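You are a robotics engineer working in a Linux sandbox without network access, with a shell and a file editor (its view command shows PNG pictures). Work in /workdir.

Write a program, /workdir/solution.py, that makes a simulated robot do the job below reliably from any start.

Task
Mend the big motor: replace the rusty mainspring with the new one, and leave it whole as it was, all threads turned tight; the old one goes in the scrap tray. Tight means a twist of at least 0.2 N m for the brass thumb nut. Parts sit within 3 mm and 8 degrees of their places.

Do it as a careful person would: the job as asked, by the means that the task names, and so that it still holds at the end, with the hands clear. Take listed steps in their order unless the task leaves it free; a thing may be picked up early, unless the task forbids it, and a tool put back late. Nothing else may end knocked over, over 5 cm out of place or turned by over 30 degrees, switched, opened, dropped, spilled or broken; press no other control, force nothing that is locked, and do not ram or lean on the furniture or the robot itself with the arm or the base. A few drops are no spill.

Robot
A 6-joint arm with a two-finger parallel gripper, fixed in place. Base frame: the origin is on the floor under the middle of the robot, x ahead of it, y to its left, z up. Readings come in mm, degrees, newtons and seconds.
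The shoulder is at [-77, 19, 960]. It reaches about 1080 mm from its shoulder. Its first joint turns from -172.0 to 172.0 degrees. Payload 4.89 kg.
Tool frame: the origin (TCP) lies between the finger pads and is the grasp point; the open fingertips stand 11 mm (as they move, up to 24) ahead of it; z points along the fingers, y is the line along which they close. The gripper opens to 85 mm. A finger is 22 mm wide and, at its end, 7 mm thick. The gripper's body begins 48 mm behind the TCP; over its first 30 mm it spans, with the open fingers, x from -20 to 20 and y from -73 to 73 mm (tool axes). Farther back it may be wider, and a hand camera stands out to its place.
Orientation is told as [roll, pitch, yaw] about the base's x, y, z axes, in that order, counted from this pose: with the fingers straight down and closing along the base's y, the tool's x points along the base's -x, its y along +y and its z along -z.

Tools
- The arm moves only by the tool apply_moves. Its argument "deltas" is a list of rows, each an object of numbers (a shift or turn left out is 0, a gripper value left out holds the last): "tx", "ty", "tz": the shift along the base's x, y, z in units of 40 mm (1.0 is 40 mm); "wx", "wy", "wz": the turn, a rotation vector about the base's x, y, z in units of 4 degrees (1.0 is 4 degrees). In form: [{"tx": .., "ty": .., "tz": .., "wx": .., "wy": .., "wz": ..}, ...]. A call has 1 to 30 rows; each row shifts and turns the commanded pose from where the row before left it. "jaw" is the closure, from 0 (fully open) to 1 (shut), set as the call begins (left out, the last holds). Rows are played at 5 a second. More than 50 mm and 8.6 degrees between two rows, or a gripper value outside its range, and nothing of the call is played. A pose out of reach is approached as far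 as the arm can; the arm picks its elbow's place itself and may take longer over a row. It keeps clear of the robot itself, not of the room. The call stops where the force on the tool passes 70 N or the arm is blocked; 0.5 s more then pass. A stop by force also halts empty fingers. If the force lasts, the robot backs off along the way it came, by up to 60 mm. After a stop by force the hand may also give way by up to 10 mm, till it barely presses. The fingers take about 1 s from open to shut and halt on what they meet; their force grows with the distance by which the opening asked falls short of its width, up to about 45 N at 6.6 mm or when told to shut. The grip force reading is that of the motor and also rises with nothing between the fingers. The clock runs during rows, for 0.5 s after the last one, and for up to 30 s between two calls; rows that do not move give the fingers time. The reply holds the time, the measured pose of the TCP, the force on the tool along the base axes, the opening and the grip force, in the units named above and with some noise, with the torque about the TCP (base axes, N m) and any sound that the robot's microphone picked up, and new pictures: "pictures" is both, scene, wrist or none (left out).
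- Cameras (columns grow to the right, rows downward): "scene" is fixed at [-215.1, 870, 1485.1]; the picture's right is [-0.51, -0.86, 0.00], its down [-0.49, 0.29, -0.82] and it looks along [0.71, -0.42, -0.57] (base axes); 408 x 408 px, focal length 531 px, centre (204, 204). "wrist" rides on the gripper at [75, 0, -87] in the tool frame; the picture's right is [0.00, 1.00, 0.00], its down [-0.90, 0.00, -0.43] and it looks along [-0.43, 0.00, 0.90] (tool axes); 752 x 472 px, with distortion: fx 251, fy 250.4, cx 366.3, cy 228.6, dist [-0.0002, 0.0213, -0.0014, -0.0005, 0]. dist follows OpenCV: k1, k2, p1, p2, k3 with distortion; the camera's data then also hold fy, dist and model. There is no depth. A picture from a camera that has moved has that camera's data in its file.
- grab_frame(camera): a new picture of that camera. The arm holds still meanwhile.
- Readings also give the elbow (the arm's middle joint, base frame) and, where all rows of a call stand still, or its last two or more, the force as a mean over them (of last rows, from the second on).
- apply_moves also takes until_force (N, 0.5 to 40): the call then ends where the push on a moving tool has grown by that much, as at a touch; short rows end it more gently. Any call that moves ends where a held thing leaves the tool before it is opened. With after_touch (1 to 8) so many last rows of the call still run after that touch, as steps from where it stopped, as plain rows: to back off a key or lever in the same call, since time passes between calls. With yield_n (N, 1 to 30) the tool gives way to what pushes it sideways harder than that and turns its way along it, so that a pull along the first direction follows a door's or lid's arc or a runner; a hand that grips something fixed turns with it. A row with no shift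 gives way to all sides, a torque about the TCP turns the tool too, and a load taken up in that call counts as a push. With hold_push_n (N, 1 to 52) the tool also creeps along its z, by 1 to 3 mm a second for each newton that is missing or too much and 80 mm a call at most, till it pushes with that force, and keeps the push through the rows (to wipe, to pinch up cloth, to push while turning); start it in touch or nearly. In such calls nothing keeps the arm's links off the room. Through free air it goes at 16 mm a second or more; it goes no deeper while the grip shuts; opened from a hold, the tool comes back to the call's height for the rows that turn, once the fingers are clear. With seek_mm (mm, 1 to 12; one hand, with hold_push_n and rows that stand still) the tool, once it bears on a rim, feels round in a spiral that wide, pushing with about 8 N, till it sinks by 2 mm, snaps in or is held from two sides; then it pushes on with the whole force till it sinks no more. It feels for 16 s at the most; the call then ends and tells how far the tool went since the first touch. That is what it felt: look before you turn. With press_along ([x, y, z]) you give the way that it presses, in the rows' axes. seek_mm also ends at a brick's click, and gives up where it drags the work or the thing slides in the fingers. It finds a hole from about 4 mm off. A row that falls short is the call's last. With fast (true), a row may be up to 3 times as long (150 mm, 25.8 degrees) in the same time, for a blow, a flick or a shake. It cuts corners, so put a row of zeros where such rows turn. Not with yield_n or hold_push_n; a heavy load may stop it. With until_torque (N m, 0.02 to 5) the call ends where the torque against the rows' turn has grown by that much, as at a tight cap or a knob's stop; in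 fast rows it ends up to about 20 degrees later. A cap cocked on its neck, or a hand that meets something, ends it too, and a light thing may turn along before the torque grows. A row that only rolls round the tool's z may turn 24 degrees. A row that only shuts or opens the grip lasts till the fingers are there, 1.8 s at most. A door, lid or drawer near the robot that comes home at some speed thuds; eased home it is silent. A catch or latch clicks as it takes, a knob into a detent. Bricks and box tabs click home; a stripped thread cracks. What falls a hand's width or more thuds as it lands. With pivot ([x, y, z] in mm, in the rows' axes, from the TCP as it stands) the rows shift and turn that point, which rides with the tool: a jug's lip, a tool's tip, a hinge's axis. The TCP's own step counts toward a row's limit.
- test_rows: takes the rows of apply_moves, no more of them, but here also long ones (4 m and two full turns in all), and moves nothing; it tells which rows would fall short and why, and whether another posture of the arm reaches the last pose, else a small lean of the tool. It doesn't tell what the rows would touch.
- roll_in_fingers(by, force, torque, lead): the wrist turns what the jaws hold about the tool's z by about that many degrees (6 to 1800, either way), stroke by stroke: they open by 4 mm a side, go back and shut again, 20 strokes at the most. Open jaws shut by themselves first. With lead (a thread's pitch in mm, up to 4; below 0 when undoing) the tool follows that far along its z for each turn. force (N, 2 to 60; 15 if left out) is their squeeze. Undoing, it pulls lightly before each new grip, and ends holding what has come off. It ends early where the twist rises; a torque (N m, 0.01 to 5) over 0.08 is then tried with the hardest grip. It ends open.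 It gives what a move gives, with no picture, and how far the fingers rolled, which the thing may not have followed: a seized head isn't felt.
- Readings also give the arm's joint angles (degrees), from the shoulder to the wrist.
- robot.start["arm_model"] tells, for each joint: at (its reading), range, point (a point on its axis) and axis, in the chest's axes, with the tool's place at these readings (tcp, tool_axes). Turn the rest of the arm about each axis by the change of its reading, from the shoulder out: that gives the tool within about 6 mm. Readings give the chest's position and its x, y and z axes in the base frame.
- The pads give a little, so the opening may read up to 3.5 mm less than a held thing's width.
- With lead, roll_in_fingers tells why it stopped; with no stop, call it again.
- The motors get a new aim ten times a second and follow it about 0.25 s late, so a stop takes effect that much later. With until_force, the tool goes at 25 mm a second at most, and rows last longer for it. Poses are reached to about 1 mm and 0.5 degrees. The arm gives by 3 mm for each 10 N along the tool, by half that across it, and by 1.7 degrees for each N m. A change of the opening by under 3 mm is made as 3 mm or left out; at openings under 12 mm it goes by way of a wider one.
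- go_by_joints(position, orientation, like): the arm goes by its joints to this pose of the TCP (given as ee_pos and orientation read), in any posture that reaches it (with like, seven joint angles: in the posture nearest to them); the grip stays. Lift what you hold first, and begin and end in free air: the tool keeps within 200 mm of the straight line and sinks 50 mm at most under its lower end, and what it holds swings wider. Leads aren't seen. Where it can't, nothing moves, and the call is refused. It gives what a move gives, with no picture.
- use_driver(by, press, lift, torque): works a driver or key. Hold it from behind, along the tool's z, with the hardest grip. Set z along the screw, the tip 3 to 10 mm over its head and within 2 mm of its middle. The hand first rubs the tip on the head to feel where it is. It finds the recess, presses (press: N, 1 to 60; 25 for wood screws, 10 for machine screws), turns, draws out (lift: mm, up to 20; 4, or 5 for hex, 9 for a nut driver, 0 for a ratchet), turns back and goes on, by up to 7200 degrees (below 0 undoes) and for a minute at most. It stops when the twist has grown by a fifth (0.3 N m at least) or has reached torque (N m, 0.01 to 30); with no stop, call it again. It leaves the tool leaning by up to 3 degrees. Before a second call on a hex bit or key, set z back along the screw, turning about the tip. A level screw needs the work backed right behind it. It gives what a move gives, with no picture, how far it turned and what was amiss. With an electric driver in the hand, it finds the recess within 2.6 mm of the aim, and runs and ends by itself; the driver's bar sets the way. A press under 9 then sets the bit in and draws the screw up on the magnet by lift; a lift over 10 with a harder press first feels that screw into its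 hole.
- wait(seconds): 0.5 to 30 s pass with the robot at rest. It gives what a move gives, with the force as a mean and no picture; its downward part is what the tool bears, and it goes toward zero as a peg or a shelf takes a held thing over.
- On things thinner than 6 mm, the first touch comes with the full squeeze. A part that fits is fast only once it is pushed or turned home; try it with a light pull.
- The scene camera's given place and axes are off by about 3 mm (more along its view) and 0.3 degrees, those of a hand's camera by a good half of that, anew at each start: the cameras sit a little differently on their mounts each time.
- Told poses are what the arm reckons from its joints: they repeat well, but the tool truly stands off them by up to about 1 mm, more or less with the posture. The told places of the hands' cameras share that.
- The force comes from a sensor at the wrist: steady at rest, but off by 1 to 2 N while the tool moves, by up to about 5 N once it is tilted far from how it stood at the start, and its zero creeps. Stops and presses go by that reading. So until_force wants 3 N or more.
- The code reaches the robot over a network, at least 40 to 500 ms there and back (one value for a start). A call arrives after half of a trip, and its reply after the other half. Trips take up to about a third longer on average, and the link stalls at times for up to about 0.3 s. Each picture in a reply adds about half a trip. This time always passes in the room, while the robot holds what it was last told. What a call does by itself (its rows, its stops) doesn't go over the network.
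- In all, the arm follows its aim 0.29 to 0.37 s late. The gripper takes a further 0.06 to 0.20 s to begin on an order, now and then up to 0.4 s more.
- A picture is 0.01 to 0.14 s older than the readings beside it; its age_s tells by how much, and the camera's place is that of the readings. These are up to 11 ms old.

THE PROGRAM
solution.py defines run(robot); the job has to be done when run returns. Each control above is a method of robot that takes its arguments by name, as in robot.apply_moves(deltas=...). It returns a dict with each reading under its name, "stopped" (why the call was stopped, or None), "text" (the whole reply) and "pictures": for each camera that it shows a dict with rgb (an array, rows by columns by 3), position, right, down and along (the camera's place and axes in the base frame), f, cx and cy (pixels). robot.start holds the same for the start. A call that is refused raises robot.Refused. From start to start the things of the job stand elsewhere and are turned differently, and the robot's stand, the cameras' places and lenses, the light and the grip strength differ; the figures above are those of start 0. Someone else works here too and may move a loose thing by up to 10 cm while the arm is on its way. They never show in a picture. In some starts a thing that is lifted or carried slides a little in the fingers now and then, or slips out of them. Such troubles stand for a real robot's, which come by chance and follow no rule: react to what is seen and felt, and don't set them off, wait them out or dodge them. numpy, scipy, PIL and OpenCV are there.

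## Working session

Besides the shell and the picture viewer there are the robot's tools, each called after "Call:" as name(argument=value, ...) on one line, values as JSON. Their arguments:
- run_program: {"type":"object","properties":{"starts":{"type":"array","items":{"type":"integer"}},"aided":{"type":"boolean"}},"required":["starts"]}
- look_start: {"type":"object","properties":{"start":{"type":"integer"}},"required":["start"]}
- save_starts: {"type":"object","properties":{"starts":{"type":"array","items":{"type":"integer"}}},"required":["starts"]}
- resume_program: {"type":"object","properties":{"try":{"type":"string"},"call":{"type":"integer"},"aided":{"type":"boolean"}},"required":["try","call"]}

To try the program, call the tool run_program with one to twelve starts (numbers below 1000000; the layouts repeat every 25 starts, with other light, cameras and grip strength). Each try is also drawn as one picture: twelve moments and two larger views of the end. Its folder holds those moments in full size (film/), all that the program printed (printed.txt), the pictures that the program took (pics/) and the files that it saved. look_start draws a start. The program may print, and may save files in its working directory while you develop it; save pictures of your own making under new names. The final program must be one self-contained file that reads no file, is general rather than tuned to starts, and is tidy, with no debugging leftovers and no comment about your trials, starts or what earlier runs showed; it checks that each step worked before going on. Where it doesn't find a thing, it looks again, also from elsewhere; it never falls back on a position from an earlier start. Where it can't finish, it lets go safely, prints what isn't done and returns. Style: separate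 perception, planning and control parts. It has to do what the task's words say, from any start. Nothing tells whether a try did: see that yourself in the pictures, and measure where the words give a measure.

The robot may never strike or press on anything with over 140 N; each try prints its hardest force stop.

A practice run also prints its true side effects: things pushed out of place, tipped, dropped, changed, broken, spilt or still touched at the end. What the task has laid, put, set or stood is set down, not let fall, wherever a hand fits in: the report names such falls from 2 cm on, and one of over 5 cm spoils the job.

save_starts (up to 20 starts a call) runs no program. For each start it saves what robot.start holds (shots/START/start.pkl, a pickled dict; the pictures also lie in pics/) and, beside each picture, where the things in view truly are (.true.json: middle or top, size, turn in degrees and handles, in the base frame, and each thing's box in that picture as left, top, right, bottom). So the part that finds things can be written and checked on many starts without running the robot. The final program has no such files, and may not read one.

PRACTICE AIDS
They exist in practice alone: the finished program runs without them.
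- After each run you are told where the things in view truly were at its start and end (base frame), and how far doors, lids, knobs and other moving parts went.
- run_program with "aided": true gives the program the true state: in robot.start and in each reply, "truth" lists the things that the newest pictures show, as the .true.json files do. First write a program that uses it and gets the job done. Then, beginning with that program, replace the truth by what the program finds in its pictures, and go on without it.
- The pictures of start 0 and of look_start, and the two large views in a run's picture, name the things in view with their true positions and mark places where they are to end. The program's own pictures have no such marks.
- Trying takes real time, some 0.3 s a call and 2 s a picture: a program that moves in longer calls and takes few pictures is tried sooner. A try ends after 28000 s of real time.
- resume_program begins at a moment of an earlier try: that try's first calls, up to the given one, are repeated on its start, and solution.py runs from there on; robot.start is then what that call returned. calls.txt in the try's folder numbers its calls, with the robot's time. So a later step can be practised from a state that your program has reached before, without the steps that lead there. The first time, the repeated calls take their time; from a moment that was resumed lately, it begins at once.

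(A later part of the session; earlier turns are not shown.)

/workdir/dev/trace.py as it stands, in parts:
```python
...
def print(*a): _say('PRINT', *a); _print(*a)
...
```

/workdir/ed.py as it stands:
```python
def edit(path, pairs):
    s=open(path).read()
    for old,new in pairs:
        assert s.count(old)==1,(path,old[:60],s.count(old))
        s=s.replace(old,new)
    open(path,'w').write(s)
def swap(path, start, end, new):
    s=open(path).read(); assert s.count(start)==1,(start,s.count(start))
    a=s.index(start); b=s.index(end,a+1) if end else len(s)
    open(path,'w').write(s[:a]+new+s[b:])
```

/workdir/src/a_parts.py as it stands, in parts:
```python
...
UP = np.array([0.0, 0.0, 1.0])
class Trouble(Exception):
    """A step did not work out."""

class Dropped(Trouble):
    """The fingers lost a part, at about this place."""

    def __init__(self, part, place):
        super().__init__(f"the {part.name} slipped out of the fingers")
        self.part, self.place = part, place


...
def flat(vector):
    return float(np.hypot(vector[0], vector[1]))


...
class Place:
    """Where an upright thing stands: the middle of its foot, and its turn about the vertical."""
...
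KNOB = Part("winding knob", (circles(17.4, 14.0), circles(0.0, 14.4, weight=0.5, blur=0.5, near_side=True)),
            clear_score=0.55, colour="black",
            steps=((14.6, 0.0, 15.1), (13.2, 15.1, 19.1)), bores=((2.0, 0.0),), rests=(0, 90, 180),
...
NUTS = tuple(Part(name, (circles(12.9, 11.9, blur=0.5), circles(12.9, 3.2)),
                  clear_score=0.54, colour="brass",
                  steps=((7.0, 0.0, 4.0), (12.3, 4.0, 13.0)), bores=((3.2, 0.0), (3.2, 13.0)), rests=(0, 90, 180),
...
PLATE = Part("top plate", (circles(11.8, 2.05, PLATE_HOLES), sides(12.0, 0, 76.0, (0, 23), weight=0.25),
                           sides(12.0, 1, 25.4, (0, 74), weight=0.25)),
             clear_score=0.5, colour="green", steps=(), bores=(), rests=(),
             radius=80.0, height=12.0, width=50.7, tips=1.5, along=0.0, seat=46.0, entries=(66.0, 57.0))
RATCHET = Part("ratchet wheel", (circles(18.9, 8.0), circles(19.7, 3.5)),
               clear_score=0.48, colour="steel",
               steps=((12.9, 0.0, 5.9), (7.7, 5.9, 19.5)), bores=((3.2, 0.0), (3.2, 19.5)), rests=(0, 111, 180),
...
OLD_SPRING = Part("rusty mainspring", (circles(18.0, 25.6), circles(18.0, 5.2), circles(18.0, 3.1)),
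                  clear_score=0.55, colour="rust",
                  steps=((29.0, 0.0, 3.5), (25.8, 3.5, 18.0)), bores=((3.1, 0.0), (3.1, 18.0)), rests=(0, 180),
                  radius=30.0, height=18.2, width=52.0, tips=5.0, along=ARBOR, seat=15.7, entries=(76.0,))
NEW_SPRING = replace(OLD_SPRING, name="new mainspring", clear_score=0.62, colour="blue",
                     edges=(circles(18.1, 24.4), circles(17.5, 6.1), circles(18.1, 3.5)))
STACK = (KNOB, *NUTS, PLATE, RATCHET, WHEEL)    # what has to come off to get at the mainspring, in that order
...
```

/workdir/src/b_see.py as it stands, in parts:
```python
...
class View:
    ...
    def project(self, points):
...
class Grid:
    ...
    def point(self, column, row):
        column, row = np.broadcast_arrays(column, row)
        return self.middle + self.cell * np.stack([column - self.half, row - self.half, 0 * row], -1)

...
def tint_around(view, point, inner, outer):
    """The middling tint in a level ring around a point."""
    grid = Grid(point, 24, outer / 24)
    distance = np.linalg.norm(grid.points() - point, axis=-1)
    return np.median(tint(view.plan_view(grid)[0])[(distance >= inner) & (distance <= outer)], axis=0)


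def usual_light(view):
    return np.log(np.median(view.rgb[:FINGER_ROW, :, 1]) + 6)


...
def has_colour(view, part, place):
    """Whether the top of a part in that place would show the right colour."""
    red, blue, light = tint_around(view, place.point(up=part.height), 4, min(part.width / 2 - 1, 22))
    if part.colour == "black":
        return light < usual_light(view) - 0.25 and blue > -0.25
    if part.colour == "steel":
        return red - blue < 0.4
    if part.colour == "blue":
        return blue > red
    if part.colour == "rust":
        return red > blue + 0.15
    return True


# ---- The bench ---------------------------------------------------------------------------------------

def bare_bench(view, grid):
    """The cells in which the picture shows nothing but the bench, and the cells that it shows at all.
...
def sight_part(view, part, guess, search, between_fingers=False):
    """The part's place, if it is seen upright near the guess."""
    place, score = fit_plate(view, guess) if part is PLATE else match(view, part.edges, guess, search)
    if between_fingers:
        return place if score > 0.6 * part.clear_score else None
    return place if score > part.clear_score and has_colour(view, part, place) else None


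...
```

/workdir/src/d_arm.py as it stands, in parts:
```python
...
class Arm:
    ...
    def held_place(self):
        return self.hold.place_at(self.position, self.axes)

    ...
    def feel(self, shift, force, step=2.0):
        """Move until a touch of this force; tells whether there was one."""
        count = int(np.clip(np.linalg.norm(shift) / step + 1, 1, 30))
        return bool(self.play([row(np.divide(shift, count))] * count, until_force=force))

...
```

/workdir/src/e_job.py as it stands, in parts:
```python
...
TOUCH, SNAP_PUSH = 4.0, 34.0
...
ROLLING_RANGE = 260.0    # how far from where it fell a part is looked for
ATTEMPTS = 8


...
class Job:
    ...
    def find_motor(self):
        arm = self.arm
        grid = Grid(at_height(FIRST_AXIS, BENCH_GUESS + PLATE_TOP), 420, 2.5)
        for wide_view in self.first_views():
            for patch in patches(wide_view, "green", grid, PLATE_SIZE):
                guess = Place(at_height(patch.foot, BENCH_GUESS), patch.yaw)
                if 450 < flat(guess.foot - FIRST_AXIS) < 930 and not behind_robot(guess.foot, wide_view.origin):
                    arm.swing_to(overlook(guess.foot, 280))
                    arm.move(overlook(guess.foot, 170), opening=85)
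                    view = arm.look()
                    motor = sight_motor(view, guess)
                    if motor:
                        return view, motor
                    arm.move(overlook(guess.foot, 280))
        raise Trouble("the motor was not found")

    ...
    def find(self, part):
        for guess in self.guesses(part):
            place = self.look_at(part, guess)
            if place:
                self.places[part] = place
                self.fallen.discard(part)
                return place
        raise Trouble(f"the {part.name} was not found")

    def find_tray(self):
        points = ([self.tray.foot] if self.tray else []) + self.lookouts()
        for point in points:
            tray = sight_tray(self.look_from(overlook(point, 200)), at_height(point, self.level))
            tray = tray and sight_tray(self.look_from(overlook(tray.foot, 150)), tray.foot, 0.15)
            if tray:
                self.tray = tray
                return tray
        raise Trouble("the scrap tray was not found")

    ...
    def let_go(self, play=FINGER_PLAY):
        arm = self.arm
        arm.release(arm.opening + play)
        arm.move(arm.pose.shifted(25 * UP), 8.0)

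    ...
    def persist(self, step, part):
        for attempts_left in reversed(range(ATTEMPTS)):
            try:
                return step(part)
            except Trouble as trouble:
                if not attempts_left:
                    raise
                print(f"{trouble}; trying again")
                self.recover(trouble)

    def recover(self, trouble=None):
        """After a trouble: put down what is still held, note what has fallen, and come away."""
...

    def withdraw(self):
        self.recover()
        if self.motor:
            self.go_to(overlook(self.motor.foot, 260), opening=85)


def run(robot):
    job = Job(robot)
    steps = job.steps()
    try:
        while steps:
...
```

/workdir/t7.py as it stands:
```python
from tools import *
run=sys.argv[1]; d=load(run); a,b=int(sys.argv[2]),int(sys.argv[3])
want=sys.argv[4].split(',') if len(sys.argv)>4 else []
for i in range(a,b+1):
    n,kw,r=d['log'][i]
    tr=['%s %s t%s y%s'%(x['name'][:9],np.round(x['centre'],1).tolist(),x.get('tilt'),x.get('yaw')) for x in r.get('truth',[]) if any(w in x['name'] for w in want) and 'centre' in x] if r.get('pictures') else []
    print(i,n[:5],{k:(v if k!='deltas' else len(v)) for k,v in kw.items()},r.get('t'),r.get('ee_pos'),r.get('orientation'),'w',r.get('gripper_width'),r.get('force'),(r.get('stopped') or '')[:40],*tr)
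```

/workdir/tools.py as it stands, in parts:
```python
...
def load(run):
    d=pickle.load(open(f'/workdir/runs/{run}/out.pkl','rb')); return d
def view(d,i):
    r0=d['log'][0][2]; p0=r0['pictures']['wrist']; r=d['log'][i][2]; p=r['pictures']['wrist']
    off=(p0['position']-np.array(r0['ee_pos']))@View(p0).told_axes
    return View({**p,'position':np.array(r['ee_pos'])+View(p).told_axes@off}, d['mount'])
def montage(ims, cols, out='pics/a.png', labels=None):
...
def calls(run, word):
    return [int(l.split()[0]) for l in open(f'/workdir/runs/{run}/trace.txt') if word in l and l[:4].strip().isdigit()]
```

```bash
cd /workdir && cat > t17.py <<'EOF'
import glob,re,numpy as np,collections
T=collections.defaultdict(list); F=collections.defaultdict(list)
for f in sorted(glob.glob('runs/0*_start*/trace.txt')):
    run=f.split('/')[1]
    if int(run[:3])<17: continue
    prev=''
    ctx=''
    for l in open(f):
        if '> find (' in l: ctx='find'
        if 'choose_grasp' in l: ctx='fingers'
        if '> park' in l or '> put_on' in l or 'measure_hold' in l: ctx='fingers'
        if 'find_stray' in l: ctx='find'
        m=re.search(r'^\s*(\d+).*sight (.*?) score ([\d.-]+) (moved|NONE).*?(TRUE d=\[(.*?)\] tilt (\d+))?( yaw \S+)?$',l)
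        if not m or ctx!='find': continue
        name=m[2].replace('first ','').replace('second ',''); s=float(m[3])
        if m[6]:
            d=np.array(eval(m[6])); tilt=int(m[7])
            ok=np.hypot(*d[:2])<14 and tilt<8 and abs(d[2])<5
        else: ok=False; d=None; tilt=None
        (T if ok else F)[name].append((s,run,int(m[1]),m[4],None if d is None else d.round().tolist(),tilt))
for n in T:
    t=sorted(T[n],key=lambda x:x[0]); f=sorted(F[n],key=lambda x:-x[0])
    print('==',n,len(t),len(f), 'true pct',np.percentile([x[0] for x in t],[0,2,10,50,90]).round(2))
    for x in t[:6]: print('   T',x)
    for x in f[:8]: print('   F',x)
EOF
python3 t17.py
```

```text
== new mainspring 84 8 true pct [0.85 0.86 0.89 0.93 0.95]
   T (0.85, '018_start19', 229, 'moved', [0.0, 0.0, -1.0], 0)
   T (0.86, '018_start24', 217, 'moved', [-1.0, 1.0, -1.0], 0)
   T (0.86, '022_start19', 707, 'moved', [0.0, 0.0, -1.0], 0)
   T (0.87, '018_start19', 32, 'moved', [-0.0, 0.0, -1.0], 0)
   T (0.87, '018_start24', 32, 'moved', [-1.0, 0.0, -1.0], 0)
   T (0.87, '019_start19', 32, 'moved', [0.0, 0.0, -1.0], 0)
   F (0.81, '018_start20', 231, 'moved', [0.0, 0.0, 6.0], 15)
   F (0.81, '018_start20', 246, 'moved', [-0.0, 0.0, 6.0], 15)
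   F (0.37, '018_start36', 221, 'NONE', [121.0, 76.0, -1.0], 0)
   F (0.36, '018_start36', 217, 'NONE', [146.0, 50.0, -1.0], 0)
   F (0.36, '018_start36', 219, 'NONE', [85.0, 111.0, -1.0], 0)
   F (0.19, '018_start20', 227, 'NONE', [44.0, -30.0, 6.0], 15)
   F (0.11, '017_start8', 226, 'NONE', [34.0, -71.0, -1.0], 0)
   F (0.1, '018_start36', 213, 'NONE', [10.0, 74.0, -1.0], 0)
== winding knob 71 299 true pct [0.64 0.64 0.66 0.74 0.79]
   T (0.64, '018_start19', 54, 'moved', [-1.0, -0.0, -2.0], 0)
   T (0.64, '018_start19', 623, 'moved', [-1.0, -0.0, -2.0], 0)
   T (0.64, '022_start19', 950, 'moved', [-1.0, -1.0, -1.0], 0)
   T (0.65, '022_start19', 53, 'moved', [-0.0, -1.0, -1.0], 0)
   T (0.66, '017_start14', 52, 'moved', [-0.0, 0.0, -1.0], 0)
   T (0.66, '017_start5', 52, 'moved', [-2.0, 0.0, -1.0], 0)
   F (0.45, '021_start0', 372, 'NONE', [57.0, -248.0, -761.0], 0)
   F (0.43, '021_start0', 274, 'NONE', [16.0, -110.0, -761.0], 0)
   F (0.42, '021_start2', 391, 'NONE', [-674.0, 2.0, -756.0], 90)
   F (0.41, '021_start0', 352, 'NONE', [109.0, -356.0, -761.0], 0)
   F (0.41, '021_start6', 135, 'NONE', [2.0, -2.0, 5.0], 90)
   F (0.41, '021_start6', 202, 'NONE', [1.0, 1.0, 5.0], 90)
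   F (0.41, '021_start6', 206, 'NONE', [2.0, -2.0, 5.0], 90)
   F (0.41, '021_start6', 340, 'NONE', [1.0, 1.0, 5.0], 90)
== thumb nut 132 20 true pct [0.54 0.59 0.63 0.7  0.76]
   T (0.54, '017_start10', 336, 'moved', [-0.0, -0.0, -1.0], 0)
   T (0.57, '022_start19', 844, 'moved', [0.0, -0.0, -1.0], 0)
   T (0.58, '017_start10', 105, 'moved', [-0.0, 0.0, -1.0], 0)
   T (0.6, '017_start5', 332, 'moved', [-0.0, 0.0, -1.0], 0)
   T (0.6, '022_start19', 105, 'moved', [0.0, 0.0, -1.0], 0)
   T (0.61, '018_start19', 109, 'moved', [-0.0, -0.0, -1.0], 0)
   F (0.71, '021_start4', 87, 'moved', [-0.0, 1.0, -1.0], 180)
   F (0.68, '021_start4', 644, 'moved', [-1.0, 1.0, -1.0], 180)
   F (0.66, '021_start4', 123, 'moved', [-1.0, 1.0, -1.0], 180)
   F (0.63, '021_start4', 659, 'moved', [-1.0, 1.0, -1.0], 180)
   F (0.58, '021_start4', 732, 'moved', [-1.0, 0.0, -1.0], 180)
   F (0.57, '021_start4', 757, 'moved', None, None)
   F (0.57, '021_start4', 779, 'moved', [-0.0, 0.0, -1.0], 180)
   F (0.56, '021_start4', 708, 'moved', None, None)
== top plate 73 3 true pct [0.66 0.78 0.79 0.83 0.86]
   T (0.66, '017_start12', 754, 'moved', [9.0, -7.0, -1.0], 0)
   T (0.78, '017_start15', 132, 'moved', [-1.0, 1.0, 0.0], 0)
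   T (0.78, '017_start15', 296, 'moved', [-1.0, 1.0, 0.0], 0)
   T (0.78, '018_start19', 132, 'moved', [0.0, -1.0, -1.0], 0)
   T (0.79, '018_start19', 479, 'moved', [0.0, -1.0, -1.0], 0)
   T (0.79, '018_start21', 127, 'moved', [-0.0, -1.0, -1.0], 0)
   F (0.63, '017_start12', 603, 'moved', [-19.0, 20.0, -1.0], 0)
   F (0.58, '017_start12', 454, 'moved', [-28.0, 28.0, -1.0], 0)
   F (0.51, '017_start12', 307, 'moved', [-36.0, 37.0, -1.0], 0)
== ratchet wheel 78 2 true pct [0.57 0.61 0.64 0.69 0.73]
   T (0.57, '018_start19', 444, 'moved', [0.0, -0.0, -1.0], 0)
   T (0.59, '018_start19', 338, 'moved', [-1.0, -0.0, -1.0], 0)
   T (0.62, '017_start15', 267, 'moved', [-0.0, 1.0, 1.0], 0)
   T (0.62, '018_start19', 417, 'moved', [-0.0, 0.0, -1.0], 0)
   T (0.63, '018_start19', 365, 'moved', [-0.0, -1.0, -1.0], 0)
   T (0.63, '018_start21', 149, 'moved', [-0.0, 0.0, -1.0], 0)
   F (0.18, '018_start19', 302, 'NONE', [-74.0, 37.0, -1.0], 0)
   F (0.13, '017_start6', 282, 'NONE', [-63.0, 45.0, -0.0], 0)
== train wheel 76 5 true pct [0.57 0.58 0.6  0.67 0.71]
   T (0.57, '017_start8', 183, 'moved', [0.0, -0.0, -0.0], 0)
   T (0.58, '017_start13', 166, 'moved', [-1.0, 0.0, -1.0], 0)
   T (0.58, '017_start8', 280, 'moved', [0.0, -0.0, -0.0], 0)
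   T (0.58, '018_start17', 310, 'moved', [-0.0, 0.0, -1.0], 0)
   T (0.59, '017_start13', 232, 'moved', [-1.0, 1.0, -1.0], 0)
   T (0.59, '017_start15', 173, 'moved', [-1.0, 0.0, 1.0], 0)
   F (0.41, '022_start20', 241, 'NONE', [30.0, -62.0, -4.0], 57)
   F (0.23, '022_start20', 243, 'NONE', [-117.0, 13.0, -4.0], 57)
   F (0.15, '019_start23', 243, 'NONE', [55.0, 35.0, -0.0], 0)
   F (0.13, '022_start20', 237, 'NONE', [-70.0, 33.0, -4.0], 57)
   F (0.12, '022_start20', 245, 'NONE', [74.0, -153.0, -4.0], 57)
== rusty mainspring 59 10 true pct [0.47 0.49 0.5  0.61 0.67]
   T (0.47, '022_start19', 583, 'NONE', [-1.0, -1.0, 3.0], 0)
   T (0.49, '022_start19', 283, 'NONE', [-2.0, -1.0, 3.0], 0)
   T (0.49, '022_start19', 687, 'NONE', [1.0, 5.0, 3.0], 0)
   T (0.5, '022_start19', 199, 'NONE', [-1.0, -2.0, 3.0], 0)
   T (0.5, '022_start19', 387, 'NONE', [-2.0, -1.0, 3.0], 0)
   T (0.5, '022_start19', 480, 'NONE', [-1.0, -1.0, 3.0], 0)
   F (0.24, '022_start19', 285, 'NONE', [192.0, -219.0, 3.0], 0)
   F (0.22, '022_start19', 693, 'NONE', [192.0, -223.0, 3.0], 0)
   F (0.18, '022_start19', 355, 'NONE', [-2.0, -56.0, -1.0], 0)
   F (0.16, '022_start19', 668, 'NONE', [192.0, -223.0, 3.0], 0)
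   F (0.14, '022_start19', 201, 'NONE', [190.0, -222.0, 3.0], 0)
   F (0.12, '022_start19', 482, 'NONE', [192.0, -220.0, 3.0], 0)
   F (0.11, '022_start19', 695, 'NONE', [-66.0, 7.0, 3.0], 0)
   F (0.1, '022_start19', 389, 'NONE', [-6.0, 69.0, 3.0], 0)
```

```bash
cd /workdir && awk '/> put_on \( top plate/{on=1} /> put_on \( first thumb/{on=0} on' runs/022_start20/trace.txt | cut -c1-170 | head -120
```

```text
 359  1288s > put_on ( top plate)
 361  1291s   motor (576.9 618.3 761.0 y-45.05)
 361  1291s > find ( top plate)
 363  1298s    sight top plate score 0.81 moved [-0.2, -0.0, 0.0] yaw -0.01 TRUE d=[0.0, 0.2, -1.0] tilt 0 yaw -45.0
 363  1298s   choose_grasp (top plate (365.0 773.8 761.0 y-44.59) (576.9 618.3 761.0 y-45.05) ) -> [365.0 773.8 782.4 y135.4 l0]
 366  1308s    sight top plate score 0.79 moved [0.0, 0.1, 0.0] yaw 0.04 TRUE d=[0.0, 0.1, -1.0] tilt 0 yaw -45.0
 368  1314s    sight top plate score 0.78 moved [-0.3, -0.2, 0.0] yaw -0.03 TRUE d=[0.3, 0.3, -1.0] tilt 0 yaw -45.0
 370  1320s    sight top plate score 0.72 moved [-0.1, -0.0, 0.0] yaw -0.02 TRUE d=[0.2, 0.5, -1.4] tilt 0 yaw -45.0
 370  1320s   measure_hold () -> 0.11
 374  1332s    sight top plate score 0.23 NONE TRUE d=[-0.0, -0.0, -5.2] tilt 1 yaw -45.0
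 374  1332s   measure_hold () -> 0.00
 379  1342s     feel ([-0.0, -0.0, -9.3] 5.00 2.00) False [576.6, 619.0, 841.7] foot (576.5 619.1 820.2 y-45.12) w 50.8
 381  1346s     feel ([-0.0, -0.0, -19.9] 5.00 2.00) True [577.3, 618.2, 833.3] foot (577.1 618.2 811.8 y-45.02) w 50.8
 383  1349s     feel ([-0.0, -0.0, -13.4] 5.00 2.00) True [577.2, 618.5, 833.3] foot (577.1 618.6 811.8 y-45.02) w 50.8
 387  1354s     feel ([-0.0, -0.0, -13.4] 5.00 2.00) True [577.2, 618.2, 833.2] foot (577.0 618.1 811.7 y-44.62) w 50.8
 393  1362s     feel ([-0.0, -0.0, -13.0] 5.00 2.00) True [577.1, 618.3, 833.0] foot (577.0 618.3 811.5 y-45.42) w 50.8
 399  1370s     feel ([-0.0, -0.0, -12.9] 5.00 2.00) True [577.1, 618.3, 833.4] foot (577.1 618.3 811.9 y-44.82) w 50.8
 405  1378s     feel ([-0.0, -0.0, -13.7] 5.00 2.00) True [577.1, 618.3, 833.0] foot (577.0 618.1 811.5 y-44.82) w 50.8
 408  1382s     feel ([-0.0, -0.0, -13.1] 5.00 2.00) True [577.2, 618.2, 833.0] foot (577.1 618.2 811.5 y-44.82) w 50.8
 414  1390s     feel ([-0.0, -0.0, -13.3] 5.00 2.00) True [576.3, 619.1, 833.3] foot (576.2 619.1 811.8 y-44.92) w 50.8
 420  1398s     feel ([-0.0, -0.0, -13.7] 5.00 2.00) True [575.9, 618.3, 834.2] foot (575.8 618.3 812.7 y-45.22) w 50.8
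 426  1406s     feel ([-0.0, -0.0, -14.3] 5.00 2.00) True [576.0, 618.4, 833.2] foot (575.9 618.4 811.7 y-44.92) w 50.8
 431  1413s     feel ([-0.0, -0.0, -13.4] 5.00 2.00) True [576.6, 617.7, 833.0] foot (576.5 617.6 811.5 y-45.22) w 50.8
 437  1421s     feel ([-0.0, -0.0, -13.3] 5.00 2.00) True [576.1, 618.6, 833.2] foot (576.0 618.6 811.7 y-45.32) w 50.8
 441  1427s     feel ([-0.0, -0.0, -13.1] 5.00 2.00) True [576.6, 618.0, 833.1] foot (576.5 618.0 811.6 y-44.82) w 50.8
 447  1434s     feel ([-0.0, -0.0, -13.3] 5.00 2.00) True [577.0, 618.1, 833.1] foot (577.0 618.2 811.6 y-44.82) w 50.8
 453  1443s     feel ([-0.0, -0.0, -14.1] 5.00 2.00) True [577.0, 617.9, 833.0] foot (576.9 617.8 811.5 y-44.72) w 50.8
 459  1450s     feel ([-0.0, -0.0, -12.8] 5.00 2.00) True [577.4, 618.5, 833.3] foot (577.2 618.5 811.8 y-45.02) w 50.8
 465  1459s     feel ([-0.0, -0.0, -13.7] 5.00 2.00) True [576.6, 618.2, 833.2] foot (576.4 618.1 811.7 y-45.02) w 50.8
 470  1465s     feel ([-0.0, -0.0, -13.3] 5.00 2.00) True [576.9, 618.5, 833.5] foot (576.8 618.5 812.0 y-45.12) w 50.8
 471  1466s PRINT the top plate does not go onto its post; trying again
 471  1466s > recover ( the top plate does not go onto its post)
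 471  1466s > park ()
 471  1466s   choose_spot ( (576.9 618.3 761.0 y-45.05)  ) -> (336.6 774.0 761.0 y-45.05)
 475  1477s     feel ([-0.0, -0.0, -37.0] 4.00 4.00) False [336.7, 774.6, 790.5] foot (336.6 774.6 769.0 y-45.22) w 50.8
 476  1479s     feel ([-0.0, -0.0, -18.0] 4.00 1.00) True [336.7, 774.9, 786.9] foot (336.6 774.9 765.4 y-45.12) w 50.8
 476  1479s   lower_onto ( (336.6 774.0 761.0 y-45.05)) -> 4.45
 479  1486s > put_on ( top plate)
 481  1490s   motor (576.7 618.4 761.0 y-45.08)
 481  1490s > find ( top plate)
 483  1497s    sight top plate score 0.81 moved [0.1, -0.0, 0.0] yaw -0.12 TRUE d=[-0.7, 0.1, -1.0] tilt 0 yaw -45.0
 483  1497s   choose_grasp (top plate (336.7 774.9 761.0 y-45.17) (576.7 618.4 761.0 y-45.08) ) -> [336.7 774.9 782.4 y134.8 l0]
 490  1513s    sight top plate score 0.80 moved [0.0, -0.0, 0.0] yaw 0.00 TRUE d=[-0.7, 0.2, -1.0] tilt 0 yaw -45.0
 494  1522s    sight top plate score 0.78 moved [-0.3, 0.1, 0.0] yaw -0.00 TRUE d=[-0.4, 0.1, -1.0] tilt 0 yaw -45.0
 496  1529s    sight top plate score 0.75 moved [-0.4, 0.3, 0.0] yaw 0.02 TRUE d=[-0.1, 0.2, -1.2] tilt 0 yaw -45.0
 496  1529s   measure_hold () -> 0.51
 500  1543s    sight top plate score 0.52 moved [0.3, -0.2, 0.0] yaw -0.01 TRUE d=[-0.4, -0.1, -1.6] tilt 0 yaw -45.0
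 500  1543s   measure_hold () -> 0.40
 503  1551s     feel ([-0.0, -0.0, -8.6] 5.00 2.00) False [576.5, 618.4, 842.9] foot (576.3 618.4 821.4 y-45.19) w 50.8
 504  1554s     feel ([-0.0, -0.0, -20.5] 5.00 2.00) True [576.8, 618.6, 828.5] foot (576.6 618.6 807.0 y-45.19) w 50.8
 511  1568s     feel ([-0.0, -0.0, -10.0] 4.00 1.00) True [601.2, 594.8, 842.2]  w 8.9
 512  1570s   feel_top ( top plate) -> -0.30
 512  1570s > put_on ( second thumb nut)
 514  1573s   motor (576.8 618.6 761.0 y-45.07)
 514  1573s > find ( second thumb nut)
 516  1579s    sight second thumb nut score 0.67 moved [-0.1, 0.1, 0.0] yaw 0.00 TRUE d=[-0.2, 0.1, -1.4] tilt 0 yaw 53.0
 516  1579s   choose_grasp (second thumb nut (647.2 490.9 761.0 y-45.01) (576.8 618.6 761.0 y-45.07) ) -> [647.2 490.9 786.1 y134.9 l0]
 519  1586s    sight second thumb nut score 0.69 moved [-0.4, 0.3, 0.0] yaw 0.00 TRUE d=[0.2, -0.2, -1.4] tilt 0 yaw 53.0
 521  1589s    sight second thumb nut score 0.65 moved [0.1, -0.3, 0.0] yaw 0.00 TRUE d=[0.0, 0.1, -1.4] tilt 0 yaw 53.0
 523  1593s    sight second thumb nut score 0.63 moved [-0.1, 0.1, 0.0] yaw 0.00 TRUE d=[0.5, -0.2, 0.3] tilt 1 yaw 53.0
 523  1593s   measure_hold () -> 0.15
 527  1600s    sight second thumb nut score 0.56 moved [-2.5, 2.4, 0.0] yaw 0.00 TRUE d=[0.3, -1.0, 0.9] tilt 0 yaw 60.0
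 527  1600s   measure_hold () -> 3.49
 527  1600s PRINT the second thumb nut has slid in the fingers; trying again
 527  1600s > recover ( the second thumb nut has slid in the fingers)
 527  1600s > park ()
 527  1600s   choose_spot ( (576.8 618.6 761.0 y-45.07)  ) -> (668.5 512.4 761.0 y-45.07)
 530  1608s     feel ([-0.0, -0.0, -37.0] 4.00 4.00) False [670.9, 510.5, 794.1] foot (668.4 513.0 768.9 y-45.20) w 24.1
 531  1611s     feel ([-0.0, -0.0, -18.0] 4.00 1.00) True [670.9, 510.7, 784.3] foot (668.4 513.2 759.1 y-45.20) w 24.1
 531  1611s   lower_onto ( (668.5 512.4 761.0 y-45.07)) -> -1.83
 534  1618s > put_on ( second thumb nut)
 536  1622s   motor (576.6 618.3 761.0 y-45.05)
 536  1622s > find ( second thumb nut)
 538  1627s    sight second thumb nut score 0.66 moved [0.7, -1.1, 0.0] yaw 0.00 TRUE d=[-0.2, -0.1, -1.4] tilt 0 yaw 60.0
 538  1627s   choose_grasp (second thumb nut (669.2 512.1 761.0 y-45.07) (576.6 618.3 761.0 y-45.05) ) -> [669.2 512.1 786.1 y135.0 l0]
 545  1639s    sight second thumb nut score 0.69 moved [-0.0, 0.2, 0.0] yaw 0.00 TRUE d=[-0.1, -0.4, -1.4] tilt 0 yaw 60.0
 548  1644s    sight second thumb nut score 0.68 moved [-0.1, -0.4, 0.0] yaw 0.00 TRUE d=[-0.1, 0.0, -1.4] tilt 0 yaw 60.0
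 550  1647s    sight second thumb nut score 0.56 moved [0.2, -0.1, 0.0] yaw 0.00 TRUE d=[0.0, 0.1, -0.6] tilt 1 yaw 60.0
 550  1647s   measure_hold () -> 0.22
 554  1655s    sight second thumb nut score 0.46 moved [-0.2, 0.3, 0.0] yaw 0.00 TRUE d=[-0.2, -0.2, -0.6] tilt 1 yaw 60.0
 554  1655s   measure_hold () -> 0.30
 556  1658s     feel ([-0.0, -0.0, -18.4] 5.00 2.00) True [621.1, 573.5, 850.4] foot (621.2 573.7 825.3 y-45.30) w 24.1
 556  1658s > screw_down ( second thumb nut)
 557  1728s     roll 1080.0  [621.2, 573.5, 847.4] [0.1, 0.0, -45.1] 36.0
 559  1804s     roll 1080.0  [621.4, 573.3, 844.4] [-0.8, -0.6, -44.2] 36.0
 561  1825s     roll 17.0 the twist at the wrist rose to the torque asked for [621.2, 573.2, 844.4] [0.1, -0.4, 109.4] 36.3
 571  1840s     twists [0.01, 0.02, 0.02, 0.4, 0.48, -0.03]
 576  1849s     feel ([-0.0, -0.0, -10.0] 4.00 1.00) True [621.2, 573.6, 855.4]  w 8.2
 577  1850s   feel_top ( second thumb nut) -> 0.00
```

```bash
cd /workdir && awk '$1>=222 && $1<=330' runs/022_start20/trace.txt | cut -c1-200 | head -70; python3 t7.py 022_start20 226 238 wheel
```

```text
 224   903s     feel ([-0.0, -0.0, -10.0] 4.00 1.00) True [559.8, 635.9, 818.3]  w 9.6
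 225   905s   feel_top ( new mainspring) -> -0.10
 225   905s > put_on ( train wheel)
 227   908s   motor (576.5 618.3 761.0 y-45.08)
 227   908s > find ( train wheel)
 229   914s    sight train wheel score 0.65 moved [0.0, -0.0, 0.0] yaw 0.00 TRUE d=[-0.3, 0.8, -0.8] tilt 0 yaw -45.0
 229   914s   choose_grasp (train wheel (590.3 463.2 761.0 y-45.04) (576.5 618.3 761.0 y-45.08) ) -> [590.3 463.2 809.0 y134.9 l0]
 232   921s    sight train wheel score 0.09 NONE TRUE d=[-70.3, 32.8, -3.8] tilt 57 yaw -54.0
 232   921s PRINT the train wheel is no longer where it was; trying again
 232   921s > recover ( the train wheel is no longer where it was)
 233   923s > put_on ( train wheel)
 235   927s   motor (576.7 618.5 761.0 y-45.05)
 235   927s > find ( train wheel)
 237   933s    sight train wheel score 0.13 NONE TRUE d=[-70.3, 32.8, -3.8] tilt 57 yaw -54.0
 239   939s   survey
 239   939s   sight_tray ( [576.7, 618.5, 761.0] 0.20) -> None
 241   944s    sight train wheel score 0.41 NONE TRUE d=[30.5, -61.6, -3.8] tilt 57 yaw -54.0
 243   948s    sight train wheel score 0.23 NONE TRUE d=[-116.7, 12.8, -3.8] tilt 57 yaw -54.0
 245   952s    sight train wheel score 0.12 NONE TRUE d=[73.7, -152.8, -3.8] tilt 57 yaw -54.0
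 245   952s > find_stray ( train wheel)
 247   956s    new things ([335.1, 785.9, 773.0])
 249   961s    new things ([519.0, 495.7, 773.0] [562.2, 589.7, 773.0] [510.7, 672.5, 773.0])
 261   989s    lie train wheel <520.3 495.7 777.6 tilt 57 to 150> fits 0.36/57 0.26/131 0.15/29 0.13/172 TRUE d=[-0.3, 0.3, -1.6] tilt 57 yaw -54.0
 261   989s > stand_up ( train wheel <520.3 495.7 777.6 tilt 57 to 150>)
 261   989s    stray grasp [518.5 496.8 793.4 y-30.0 l0] width 41.82 hold lean -55.0 [-17.8, 0.0, 26.8]
 265  1031s     feel ([0.0, 0.0, 88.5] 12.00 3.00) False [518.4, 496.6, 884.1] foot (533.8 487.7 857.3 y149.70) w 39.9
 265  1031s > park ()
 265  1031s   choose_spot ( (576.7 618.5 761.0 y-45.05)  ) -> (633.1 406.4 761.0 y-45.05)
 271  1048s     feel ([-0.0, -0.0, -37.0] 4.00 4.00) False [625.8, 414.5, 798.5] foot (634.0 406.2 768.6 y-44.85) w 39.9
 272  1051s     feel ([-0.0, -0.0, -18.0] 4.00 1.00) True [625.1, 414.2, 791.2] foot (633.3 405.8 761.3 y-44.93) w 39.9
 272  1051s   lower_onto ( (633.1 406.4 761.0 y-45.05)) -> 0.32
 274  1055s > find_stray ( train wheel)
 277  1061s    new things ([524.7, 499.6, 773.0] [256.9, 713.7, 773.0])
 289  1086s    lie train wheel None fits 0.13/109 0.11/55 0.09/150 0.09/14 TRUE d=[59.9, -142.3, -65.3] tilt 0 yaw 121.0
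 291  1115s    new things ([633.5, 402.0, 773.0] [562.7, 588.9, 773.0] [510.7, 672.5, 773.0])
 303  1143s    lie train wheel <633.9 404.4 779.7 tilt 0 to 164> fits 0.56/0 0.41/179 0.21/142 0.20/32 TRUE d=[0.1, 0.6, -0.7] tilt 0 yaw 121.0
 306  1181s    sight train wheel score 0.61 moved [0.1, -0.1, 0.0] yaw 0.00 TRUE d=[-0.1, 0.7, -0.8] tilt 0 yaw 121.0
 306  1181s   choose_grasp (train wheel (634.1 404.3 761.0 y0.00) (576.7 618.5 761.0 y-45.05) ) -> [634.1 404.3 809.0 y135.0 l0]
 309  1188s    sight train wheel score 0.63 moved [0.2, 0.1, 0.0] yaw 0.00 TRUE d=[-0.2, 0.6, -0.8] tilt 0 yaw 121.0
 311  1191s    sight train wheel score 0.63 moved [-0.2, -0.3, 0.0] yaw 0.00 TRUE d=[-0.1, 0.9, -0.8] tilt 0 yaw 121.0
 313  1194s    sight train wheel score 0.46 moved [0.1, 0.3, 0.0] yaw 0.00 TRUE d=[-0.1, 0.8, -0.7] tilt 0 yaw 121.0
 313  1194s   measure_hold () -> 0.32
 317  1203s    sight train wheel score 0.40 moved [-0.2, -0.7, 0.0] yaw 0.00 TRUE d=[-0.7, 0.3, -0.7] tilt 0 yaw 121.0
 317  1203s   measure_hold () -> 0.72
 320  1212s     feel ([-0.0, -0.0, -55.3] 5.00 2.00) True [585.3, 609.9, 825.1] foot (585.2 609.5 777.1 y-45.10) w 13.2
 327  1226s     feel ([-0.0, -0.0, -10.0] 4.00 1.00) True [585.9, 610.1, 837.7]  w 8.2
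 328  1228s   feel_top ( train wheel) -> -0.20
 328  1228s > put_on ( ratchet wheel)
 330  1231s   motor (576.6 618.5 761.0 y-45.03)
 330  1231s > find ( ratchet wheel)
226 apply {'deltas': 2, 'jaw': 0.0} 907.2 [547.6, 647.0, 900.8] [0.0, -0.1, 135.2] w 85.1 [0.4, 0.0, -0.4] 
227 apply {'deltas': 1, 'pictures': 'wrist'} 908.2 [547.6, 646.9, 900.8] [0.0, -0.1, 135.2] w 85.1 [0.4, 0.5, -0.3]  ratchet w [485.0, 569.0, 770.0] t0 y-38.0 brass tra [590.0, 464.0, 779.0] t0 y-45.0
228 apply {'deltas': 9, 'jaw': 0.0} 913.3 [591.1, 463.4, 883.5] [-0.1, -0.1, 134.8] w 85.1 [-0.2, 0.6, -0.1] 
229 apply {'deltas': 1, 'pictures': 'wrist'} 914.4 [591.0, 463.6, 883.6] [-0.1, -0.1, 134.7] w 85.1 [-0.6, 0.6, 0.1]  ratchet w [485.0, 569.0, 770.0] t0 y-38.0 brass tra [590.0, 464.0, 779.0] t0 y-45.0
230 apply {'deltas': 2, 'jaw': 0.6247058823529412} 916.7 [590.2, 463.1, 882.7] [-0.1, -0.2, 135.2] w 31.7 [0.2, 0.7, -0.4] 
231 apply {'deltas': 11, 'until_force': 8.0} 919.8 [590.3, 463.3, 830.2] [-0.1, -0.2, 135.2] w 31.7 [0.3, 0.8, -0.3] 
232 apply {'deltas': 1, 'pictures': 'wrist'} 920.9 [590.3, 463.3, 830.2] [-0.1, -0.2, 135.2] w 31.7 [0.3, 0.7, -0.6]  ratchet w [485.0, 569.0, 770.0] t0 y-38.0 brass tra [520.0, 496.0, 776.0] t57 y-54.0
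233 apply {'deltas': 7} 923.3 [590.2, 463.2, 882.8] [0.3, 0.1, 135.2] w 31.7 [0.5, 0.9, -0.9] 
234 apply {'deltas': 9, 'jaw': 0.0} 926.2 [548.0, 646.7, 901.0] [-0.1, 0.2, 134.8] w 85.1 [-0.3, 0.5, 0.0] 
235 apply {'deltas': 1, 'pictures': 'wrist'} 927.2 [547.9, 646.7, 900.8] [-0.1, 0.2, 134.6] w 85.1 [0.1, 0.4, 0.0]  ratchet w [485.0, 569.0, 770.0] t0 y-38.0 brass tra [520.0, 496.0, 776.0] t57 y-54.0
236 apply {'deltas': 9, 'jaw': 0.0} 932.3 [591.1, 463.2, 883.6] [-0.2, 0.1, 135.2] w 85.1 [0.1, 1.0, -0.2] 
237 apply {'deltas': 1, 'pictures': 'wrist'} 933.3 [591.0, 463.4, 883.5] [-0.2, 0.1, 135.1] w 85.1 [0.2, 0.7, -0.3]  ratchet w [485.0, 569.0, 770.0] t0 y-38.0 brass tra [520.0, 496.0, 776.0] t57 y-54.0
238 apply {'deltas': 16, 'jaw': 0.0} 937.6 [598.5, 469.9, 930.7] [0.2, -0.3, 41.2] w 85.1 [0.8, 0.2, -1.3] 
```

```bash
cd /workdir && sed -i 's/f\[:8\]/f[:24]/' t17.py && python3 t17.py | awk '/== thumb/{on=1} /== top/{on=0} on'; python3 - <<'EOF'
from tools import *
d=load('022_start20')
ims=[]
for i in (241,):
    ims.append(view(d,i).rgb)
d=load('022_start19'); ims.append(view(d,195).rgb)
montage(ims,1)
EOF
```

```text
== thumb nut 132 20 true pct [0.54 0.59 0.63 0.7  0.76]
   T (0.54, '017_start10', 336, 'moved', [-0.0, -0.0, -1.0], 0)
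   T (0.57, '022_start19', 844, 'moved', [0.0, -0.0, -1.0], 0)
   T (0.58, '017_start10', 105, 'moved', [-0.0, 0.0, -1.0], 0)
   T (0.6, '017_start5', 332, 'moved', [-0.0, 0.0, -1.0], 0)
   T (0.6, '022_start19', 105, 'moved', [0.0, 0.0, -1.0], 0)
   T (0.61, '018_start19', 109, 'moved', [-0.0, -0.0, -1.0], 0)
   F (0.71, '021_start4', 87, 'moved', [-0.0, 1.0, -1.0], 180)
   F (0.68, '021_start4', 644, 'moved', [-1.0, 1.0, -1.0], 180)
   F (0.66, '021_start4', 123, 'moved', [-1.0, 1.0, -1.0], 180)
   F (0.63, '021_start4', 659, 'moved', [-1.0, 1.0, -1.0], 180)
   F (0.58, '021_start4', 732, 'moved', [-1.0, 0.0, -1.0], 180)
   F (0.57, '021_start4', 757, 'moved', None, None)
   F (0.57, '021_start4', 779, 'moved', [-0.0, 0.0, -1.0], 180)
   F (0.56, '021_start4', 708, 'moved', None, None)
   F (0.55, '021_start4', 685, 'moved', None, None)
   F (0.55, '021_start4', 799, 'moved', None, None)
   F (0.53, '018_start34', 396, 'moved', [-162.0, 193.0, 6.0], 90)
   F (0.52, '018_start34', 329, 'moved', [-161.0, 193.0, 6.0], 90)
   F (0.52, '018_start34', 350, 'moved', [-161.0, 193.0, 6.0], 90)
   F (0.52, '018_start34', 359, 'moved', [-161.0, 193.0, 6.0], 90)
   F (0.52, '018_start34', 367, 'moved', [-162.0, 193.0, 6.0], 90)
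   F (0.52, '018_start34', 388, 'moved', [-162.0, 193.0, 6.0], 90)
   F (0.51, '018_start34', 337, 'moved', [-161.0, 193.0, 6.0], 90)
   F (0.51, '018_start34', 380, 'moved', [-161.0, 193.0, 6.0], 90)
   F (0.5, '018_start34', 108, 'moved', [-161.0, 193.0, 6.0], 90)
   F (0.16, '018_start34', 104, 'NONE', [54.0, 104.0, 6.0], 90)
```

View /workdir/pics/a.png

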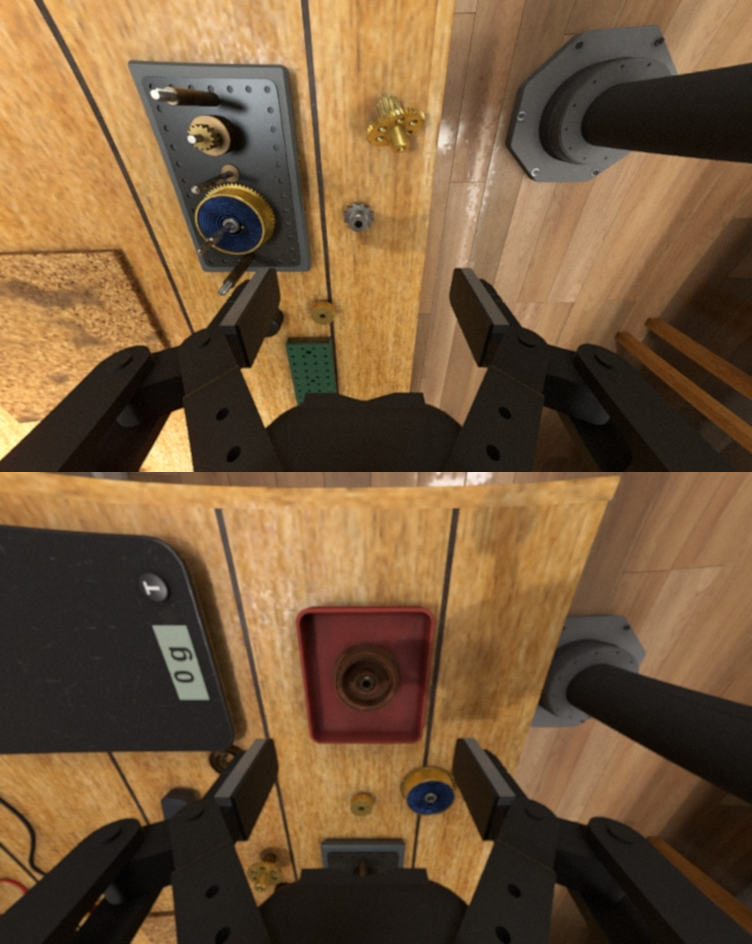

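```bash
cd /workdir && cat > t18.py <<'EOF'
from tools import *
import collections
d=load('018_start34')
ims=[]
for s in d['sights']:
    if s[0] in (396,329,108): 
        v=view(d,s[0]); p=Place(s[5]); px=v.project(p.point(up=13)); print(s[0],s[1],s[6],tint_around(v,p.point(up=13),4,11),usual_light(v))
        ims.append(cv2.resize(cv2.getRectSubPix(v.rgb,(120,120),tuple(px)),None,fx=3,fy=3,interpolation=cv2.INTER_CUBIC))
montage(ims,3)
R=collections.defaultdict(list)
P={p.name:p for p in (*STACK,OLD_SPRING,NEW_SPRING)}
for f in sorted(glob.glob('runs/01[78]_start*/out.pkl')+glob.glob('runs/022_start*/out.pkl')):
    d=load(f.split('/')[1])
    for s in d['sights']:
        if s[4]==14.0 and s[5] is not None and 'plate' not in s[1]:
            part=P[s[1]]; v=view(d,s[0]); t=tint_around(v,Place(s[5]).point(up=part.height),4,min(part.width/2-1,22))
            R[part.name.replace('first ','').replace('second ','')].append([t[0],t[1],t[0]-t[1],t[2]-usual_light(v)])
for n,r in R.items():
    print(n,len(r)); print(np.percentile(r,[0,5,10,50,95,100],axis=0).T.round(2))
EOF
python3 t18.py
```

```text
108 second thumb nut 0.5003857471427744 [-0.06082153 -0.11130166  5.1794415 ] 4.727387818712341
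329 second thumb nut 0.5209538663520407 [-0.06214404 -0.11272502  5.1646748 ] 4.718498871295094
396 second thumb nut 0.5305963718927917 [-0.0609405 -0.1121769  5.1512055] 4.6913478822291435
new mainspring 65
[[-0.4  -0.36 -0.36 -0.31 -0.25 -0.12]
 [ 0.27  0.41  0.41  0.47  0.52  0.53]
 [-0.9  -0.87 -0.87 -0.76 -0.67 -0.39]
 [-1.55 -1.44 -1.39 -1.24 -0.4  -0.26]]
winding knob 55
[[ 0.05  0.06  0.07  0.13  0.18  0.18]
 [-0.16 -0.16 -0.16 -0.12 -0.05 -0.04]
 [ 0.13  0.13  0.14  0.24  0.33  0.34]
 [-1.28 -1.25 -1.24 -1.16 -1.08 -1.07]]
thumb nut 119
[[-0.06 -0.06  0.14  0.22  0.26  0.27]
 [-0.71 -0.69 -0.68 -0.65 -0.11 -0.11]
 [ 0.05  0.05  0.73  0.86  0.95  0.98]
 [-0.36 -0.32 -0.31 -0.14  0.45  0.47]]
ratchet wheel 63
[[-0.02  0.01  0.01  0.06  0.11  0.13]
 [-0.15 -0.14 -0.13 -0.08 -0.01 -0.01]
 [ 0.01  0.03  0.05  0.14  0.24  0.28]
 [-0.54 -0.5  -0.48 -0.14  0.07  0.12]]
train wheel 58
[[ 0.15  0.17  0.18  0.22  0.27  0.29]
 [-0.74 -0.69 -0.68 -0.65 -0.58 -0.57]
 [ 0.74  0.75  0.76  0.87  0.96  1.03]
 [-0.52 -0.43 -0.39 -0.21 -0.07  0.1 ]]
rusty mainspring 38
[[ 0.37  0.4   0.4   0.47  0.52  0.52]
 [-0.42 -0.42 -0.42 -0.39 -0.31 -0.3 ]
 [ 0.7   0.73  0.73  0.86  0.93  0.94]
 [-1.46 -1.46 -1.45 -1.13 -1.03 -1.  ]]
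```

View /workdir/pics/a.png

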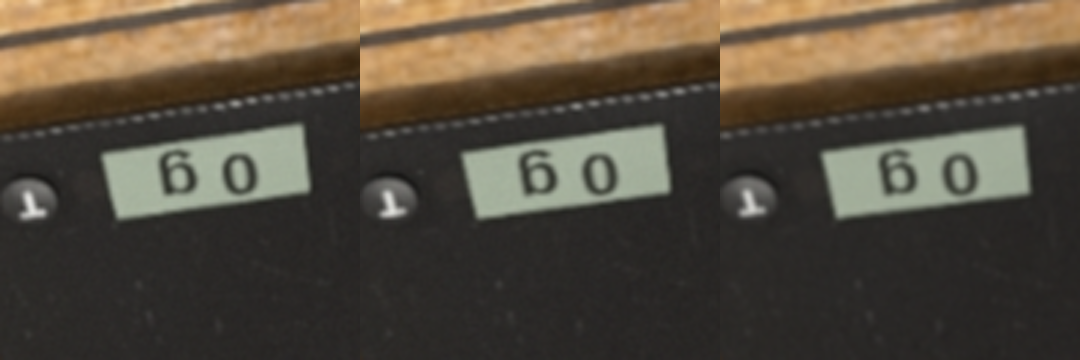

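```bash
cd /workdir && cat > /tmp/e2.py <<'EOF'
import sys; sys.path.insert(0,'/workdir')
from ed import *
swap('src/b_see.py','''    if part.colour == "black":
        return light''','''

# ---- The bench''','''    warm, dark = red - blue > 0.48, light < usual_light(view) - 0.25
    return {"black": dark and not warm, "steel": not warm, "brass": warm, "rust": warm and dark,
            "blue": blue > red, "green": True}[part.colour]
''')
edit('src/a_parts.py',[
("clear_score=0.54, colour=\"brass\"","clear_score=0.46, colour=\"brass\""),
("clear_score=0.55, colour=\"rust\"","clear_score=0.41, colour=\"rust\""),
("clear_score=0.48, colour=\"steel\"","clear_score=0.45, colour=\"steel\""),
("clear_score=0.55, colour=\"black\"","clear_score=0.53, colour=\"black\""),
('''class Dropped(Trouble):''','''class Missing(Trouble):
    """A thing was looked for everywhere in vain."""


class Dropped(Trouble):'''),
])
edit('src/e_job.py',[
('raise Trouble("the motor was not found")','raise Missing("the motor was not found")'),
('raise Trouble(f"the {part.name} was not found")','raise Missing(f"the {part.name} was not found")'),
('raise Trouble("the scrap tray was not found")','raise Missing("the scrap tray was not found")'),
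("ATTEMPTS = 8\n","ATTEMPTS, SEARCHES = 8, 3\n"),
('''        for attempts_left in reversed(range(ATTEMPTS)):
            try:
                return step(part)
            except Trouble as trouble:
                if not attempts_left:
                    raise
''','''        searches_left = SEARCHES
        for attempts_left in reversed(range(ATTEMPTS)):
            try:
                return step(part)
            except Trouble as trouble:
                searches_left -= isinstance(trouble, Missing)
                if not (attempts_left and searches_left):
                    raise
'''),
('''    def withdraw(self):
        self.recover()
        if self.motor:
''','''    def withdraw(self):
        """Leave the hand empty and clear; a part that finds no free spot is lowered to whatever is under it."""
        try:
            self.recover()
        except Trouble:
            if self.arm.hold:
                self.arm.feel((self.level - 5 - self.arm.held_place.foot[2]) * UP, TOUCH)
                self.let_go()
        if self.motor:
'''),
])
EOF
python3 /tmp/e2.py && sed -n '/^def has_colour/,/^# ---- The bench/p' src/b_see.py && ./build.sh trace && python3 -c "import solution" && cat > t19.py <<'EOF'
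# offline: every recorded find-sighting with today's thresholds, and wide-view colour checks
from tools import *
P={p.name:p for p in (*STACK,OLD_SPRING,NEW_SPRING)}
TR={'winding knob': 'black winding knob', 'first thumb nut': 'brass thumb nut', 'second thumb nut': 'brass thumb nut', 'top plate': 'green top plate', 'train wheel': 'brass train wheel'}
import collections
C=collections.Counter(); W=collections.defaultdict(list)
for f in sorted(glob.glob('runs/01[789]_start*/out.pkl')+glob.glob('runs/02[12]_start*/out.pkl')):
    run=f.split('/')[1]; d=load(run)
    for s in d['sights']:
        if s[4]!=14.0 or 'plate' in s[1]: continue
        part=P[s[1]]; v=view(d,s[0])
        r=sight_part(v,part,Place(s[2],s[3]),14.0)
        tr=[x for x in d['log'][s[0]][2].get('truth',[]) if x['name']==TR.get(part.name,part.name) and 'centre' in x]
        ok=any(flat(np.array(x['centre'])-s[2])<13 and x['tilt']<8 for x in tr)
        C[ok,r is not None]+=1
        if ok!=(r is not None): print(run,s[0],s[1],'true' if ok else 'FALSE',round(s[6],2),[(x['centre'],x['tilt']) for x in tr])
    for i in calls(run,'survey'):
        v=view(d,i)
        for x in d['log'][i][2].get('truth',[]):
            for part in P.values():
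                if x['name']==TR.get(part.name,part.name) and 'centre' in x and part is not PLATE and x['tilt']<5 and x['centre'][2]<783:
                    pl=Place(np.array(x['centre'])-UP*part.height/2); px=v.project(pl.foot)
                    if 20<px[0]<730 and 20<px[1]<250 and flat(pl.foot-v.origin)<280: W[part.name].append(bool(has_colour(v,part,pl)))
print(C); print({k:(sum(v),len(v)) for k,v in W.items()})
EOF
python3 t19.py
```

```text
def has_colour(view, part, place):
    """Whether the top of a part in that place would show the right colour."""
    red, blue, light = tint_around(view, place.point(up=part.height), 4, min(part.width / 2 - 1, 22))
    warm, dark = red - blue > 0.48, light < usual_light(view) - 0.25
    return {"black": dark and not warm, "steel": not warm, "brass": warm, "rust": warm and dark,
            "blue": blue > red, "green": True}[part.colour]


# ---- The bench ---------------------------------------------------------------------------------------
018_start20 231 new mainspring FALSE 0.81 [([668.0, 559.0, 776.0], 15)]
018_start20 246 new mainspring FALSE 0.81 [([668.0, 559.0, 776.0], 15)]
019_start23 247 train wheel true 0.8 [([802.0, 526.0, 779.0], 0)]
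021_start4 87 first thumb nut FALSE 0.71 [([445.0, 691.0, 766.0], 180), ([621.0, 503.0, 824.0], 0)]
021_start4 123 second thumb nut FALSE 0.66 [([445.0, 691.0, 766.0], 180), ([652.0, 471.0, 766.0], 180)]
021_start4 644 second thumb nut FALSE 0.68 [([445.0, 691.0, 766.0], 180), ([652.0, 471.0, 766.0], 180)]
021_start4 659 second thumb nut FALSE 0.63 [([445.0, 691.0, 766.0], 180), ([652.0, 471.0, 766.0], 180)]
021_start4 685 second thumb nut FALSE 0.55 []
021_start4 708 second thumb nut FALSE 0.56 []
021_start4 732 second thumb nut FALSE 0.58 [([445.0, 691.0, 766.0], 180), ([670.0, 453.0, 766.0], 180)]
021_start4 757 second thumb nut FALSE 0.57 []
021_start4 779 second thumb nut FALSE 0.57 [([445.0, 691.0, 766.0], 180), ([672.0, 454.0, 766.0], 180)]
021_start4 799 second thumb nut FALSE 0.55 []
Counter({(True, True): 477, (False, False): 332, (False, True): 12, (True, False): 1})
{'new mainspring': (246, 246), 'ratchet wheel': (7, 7), 'first thumb nut': (21, 24), 'second thumb nut': (21, 24), 'winding knob': (25, 52), 'rusty mainspring': (12, 12), 'train wheel': (3, 4)}
```

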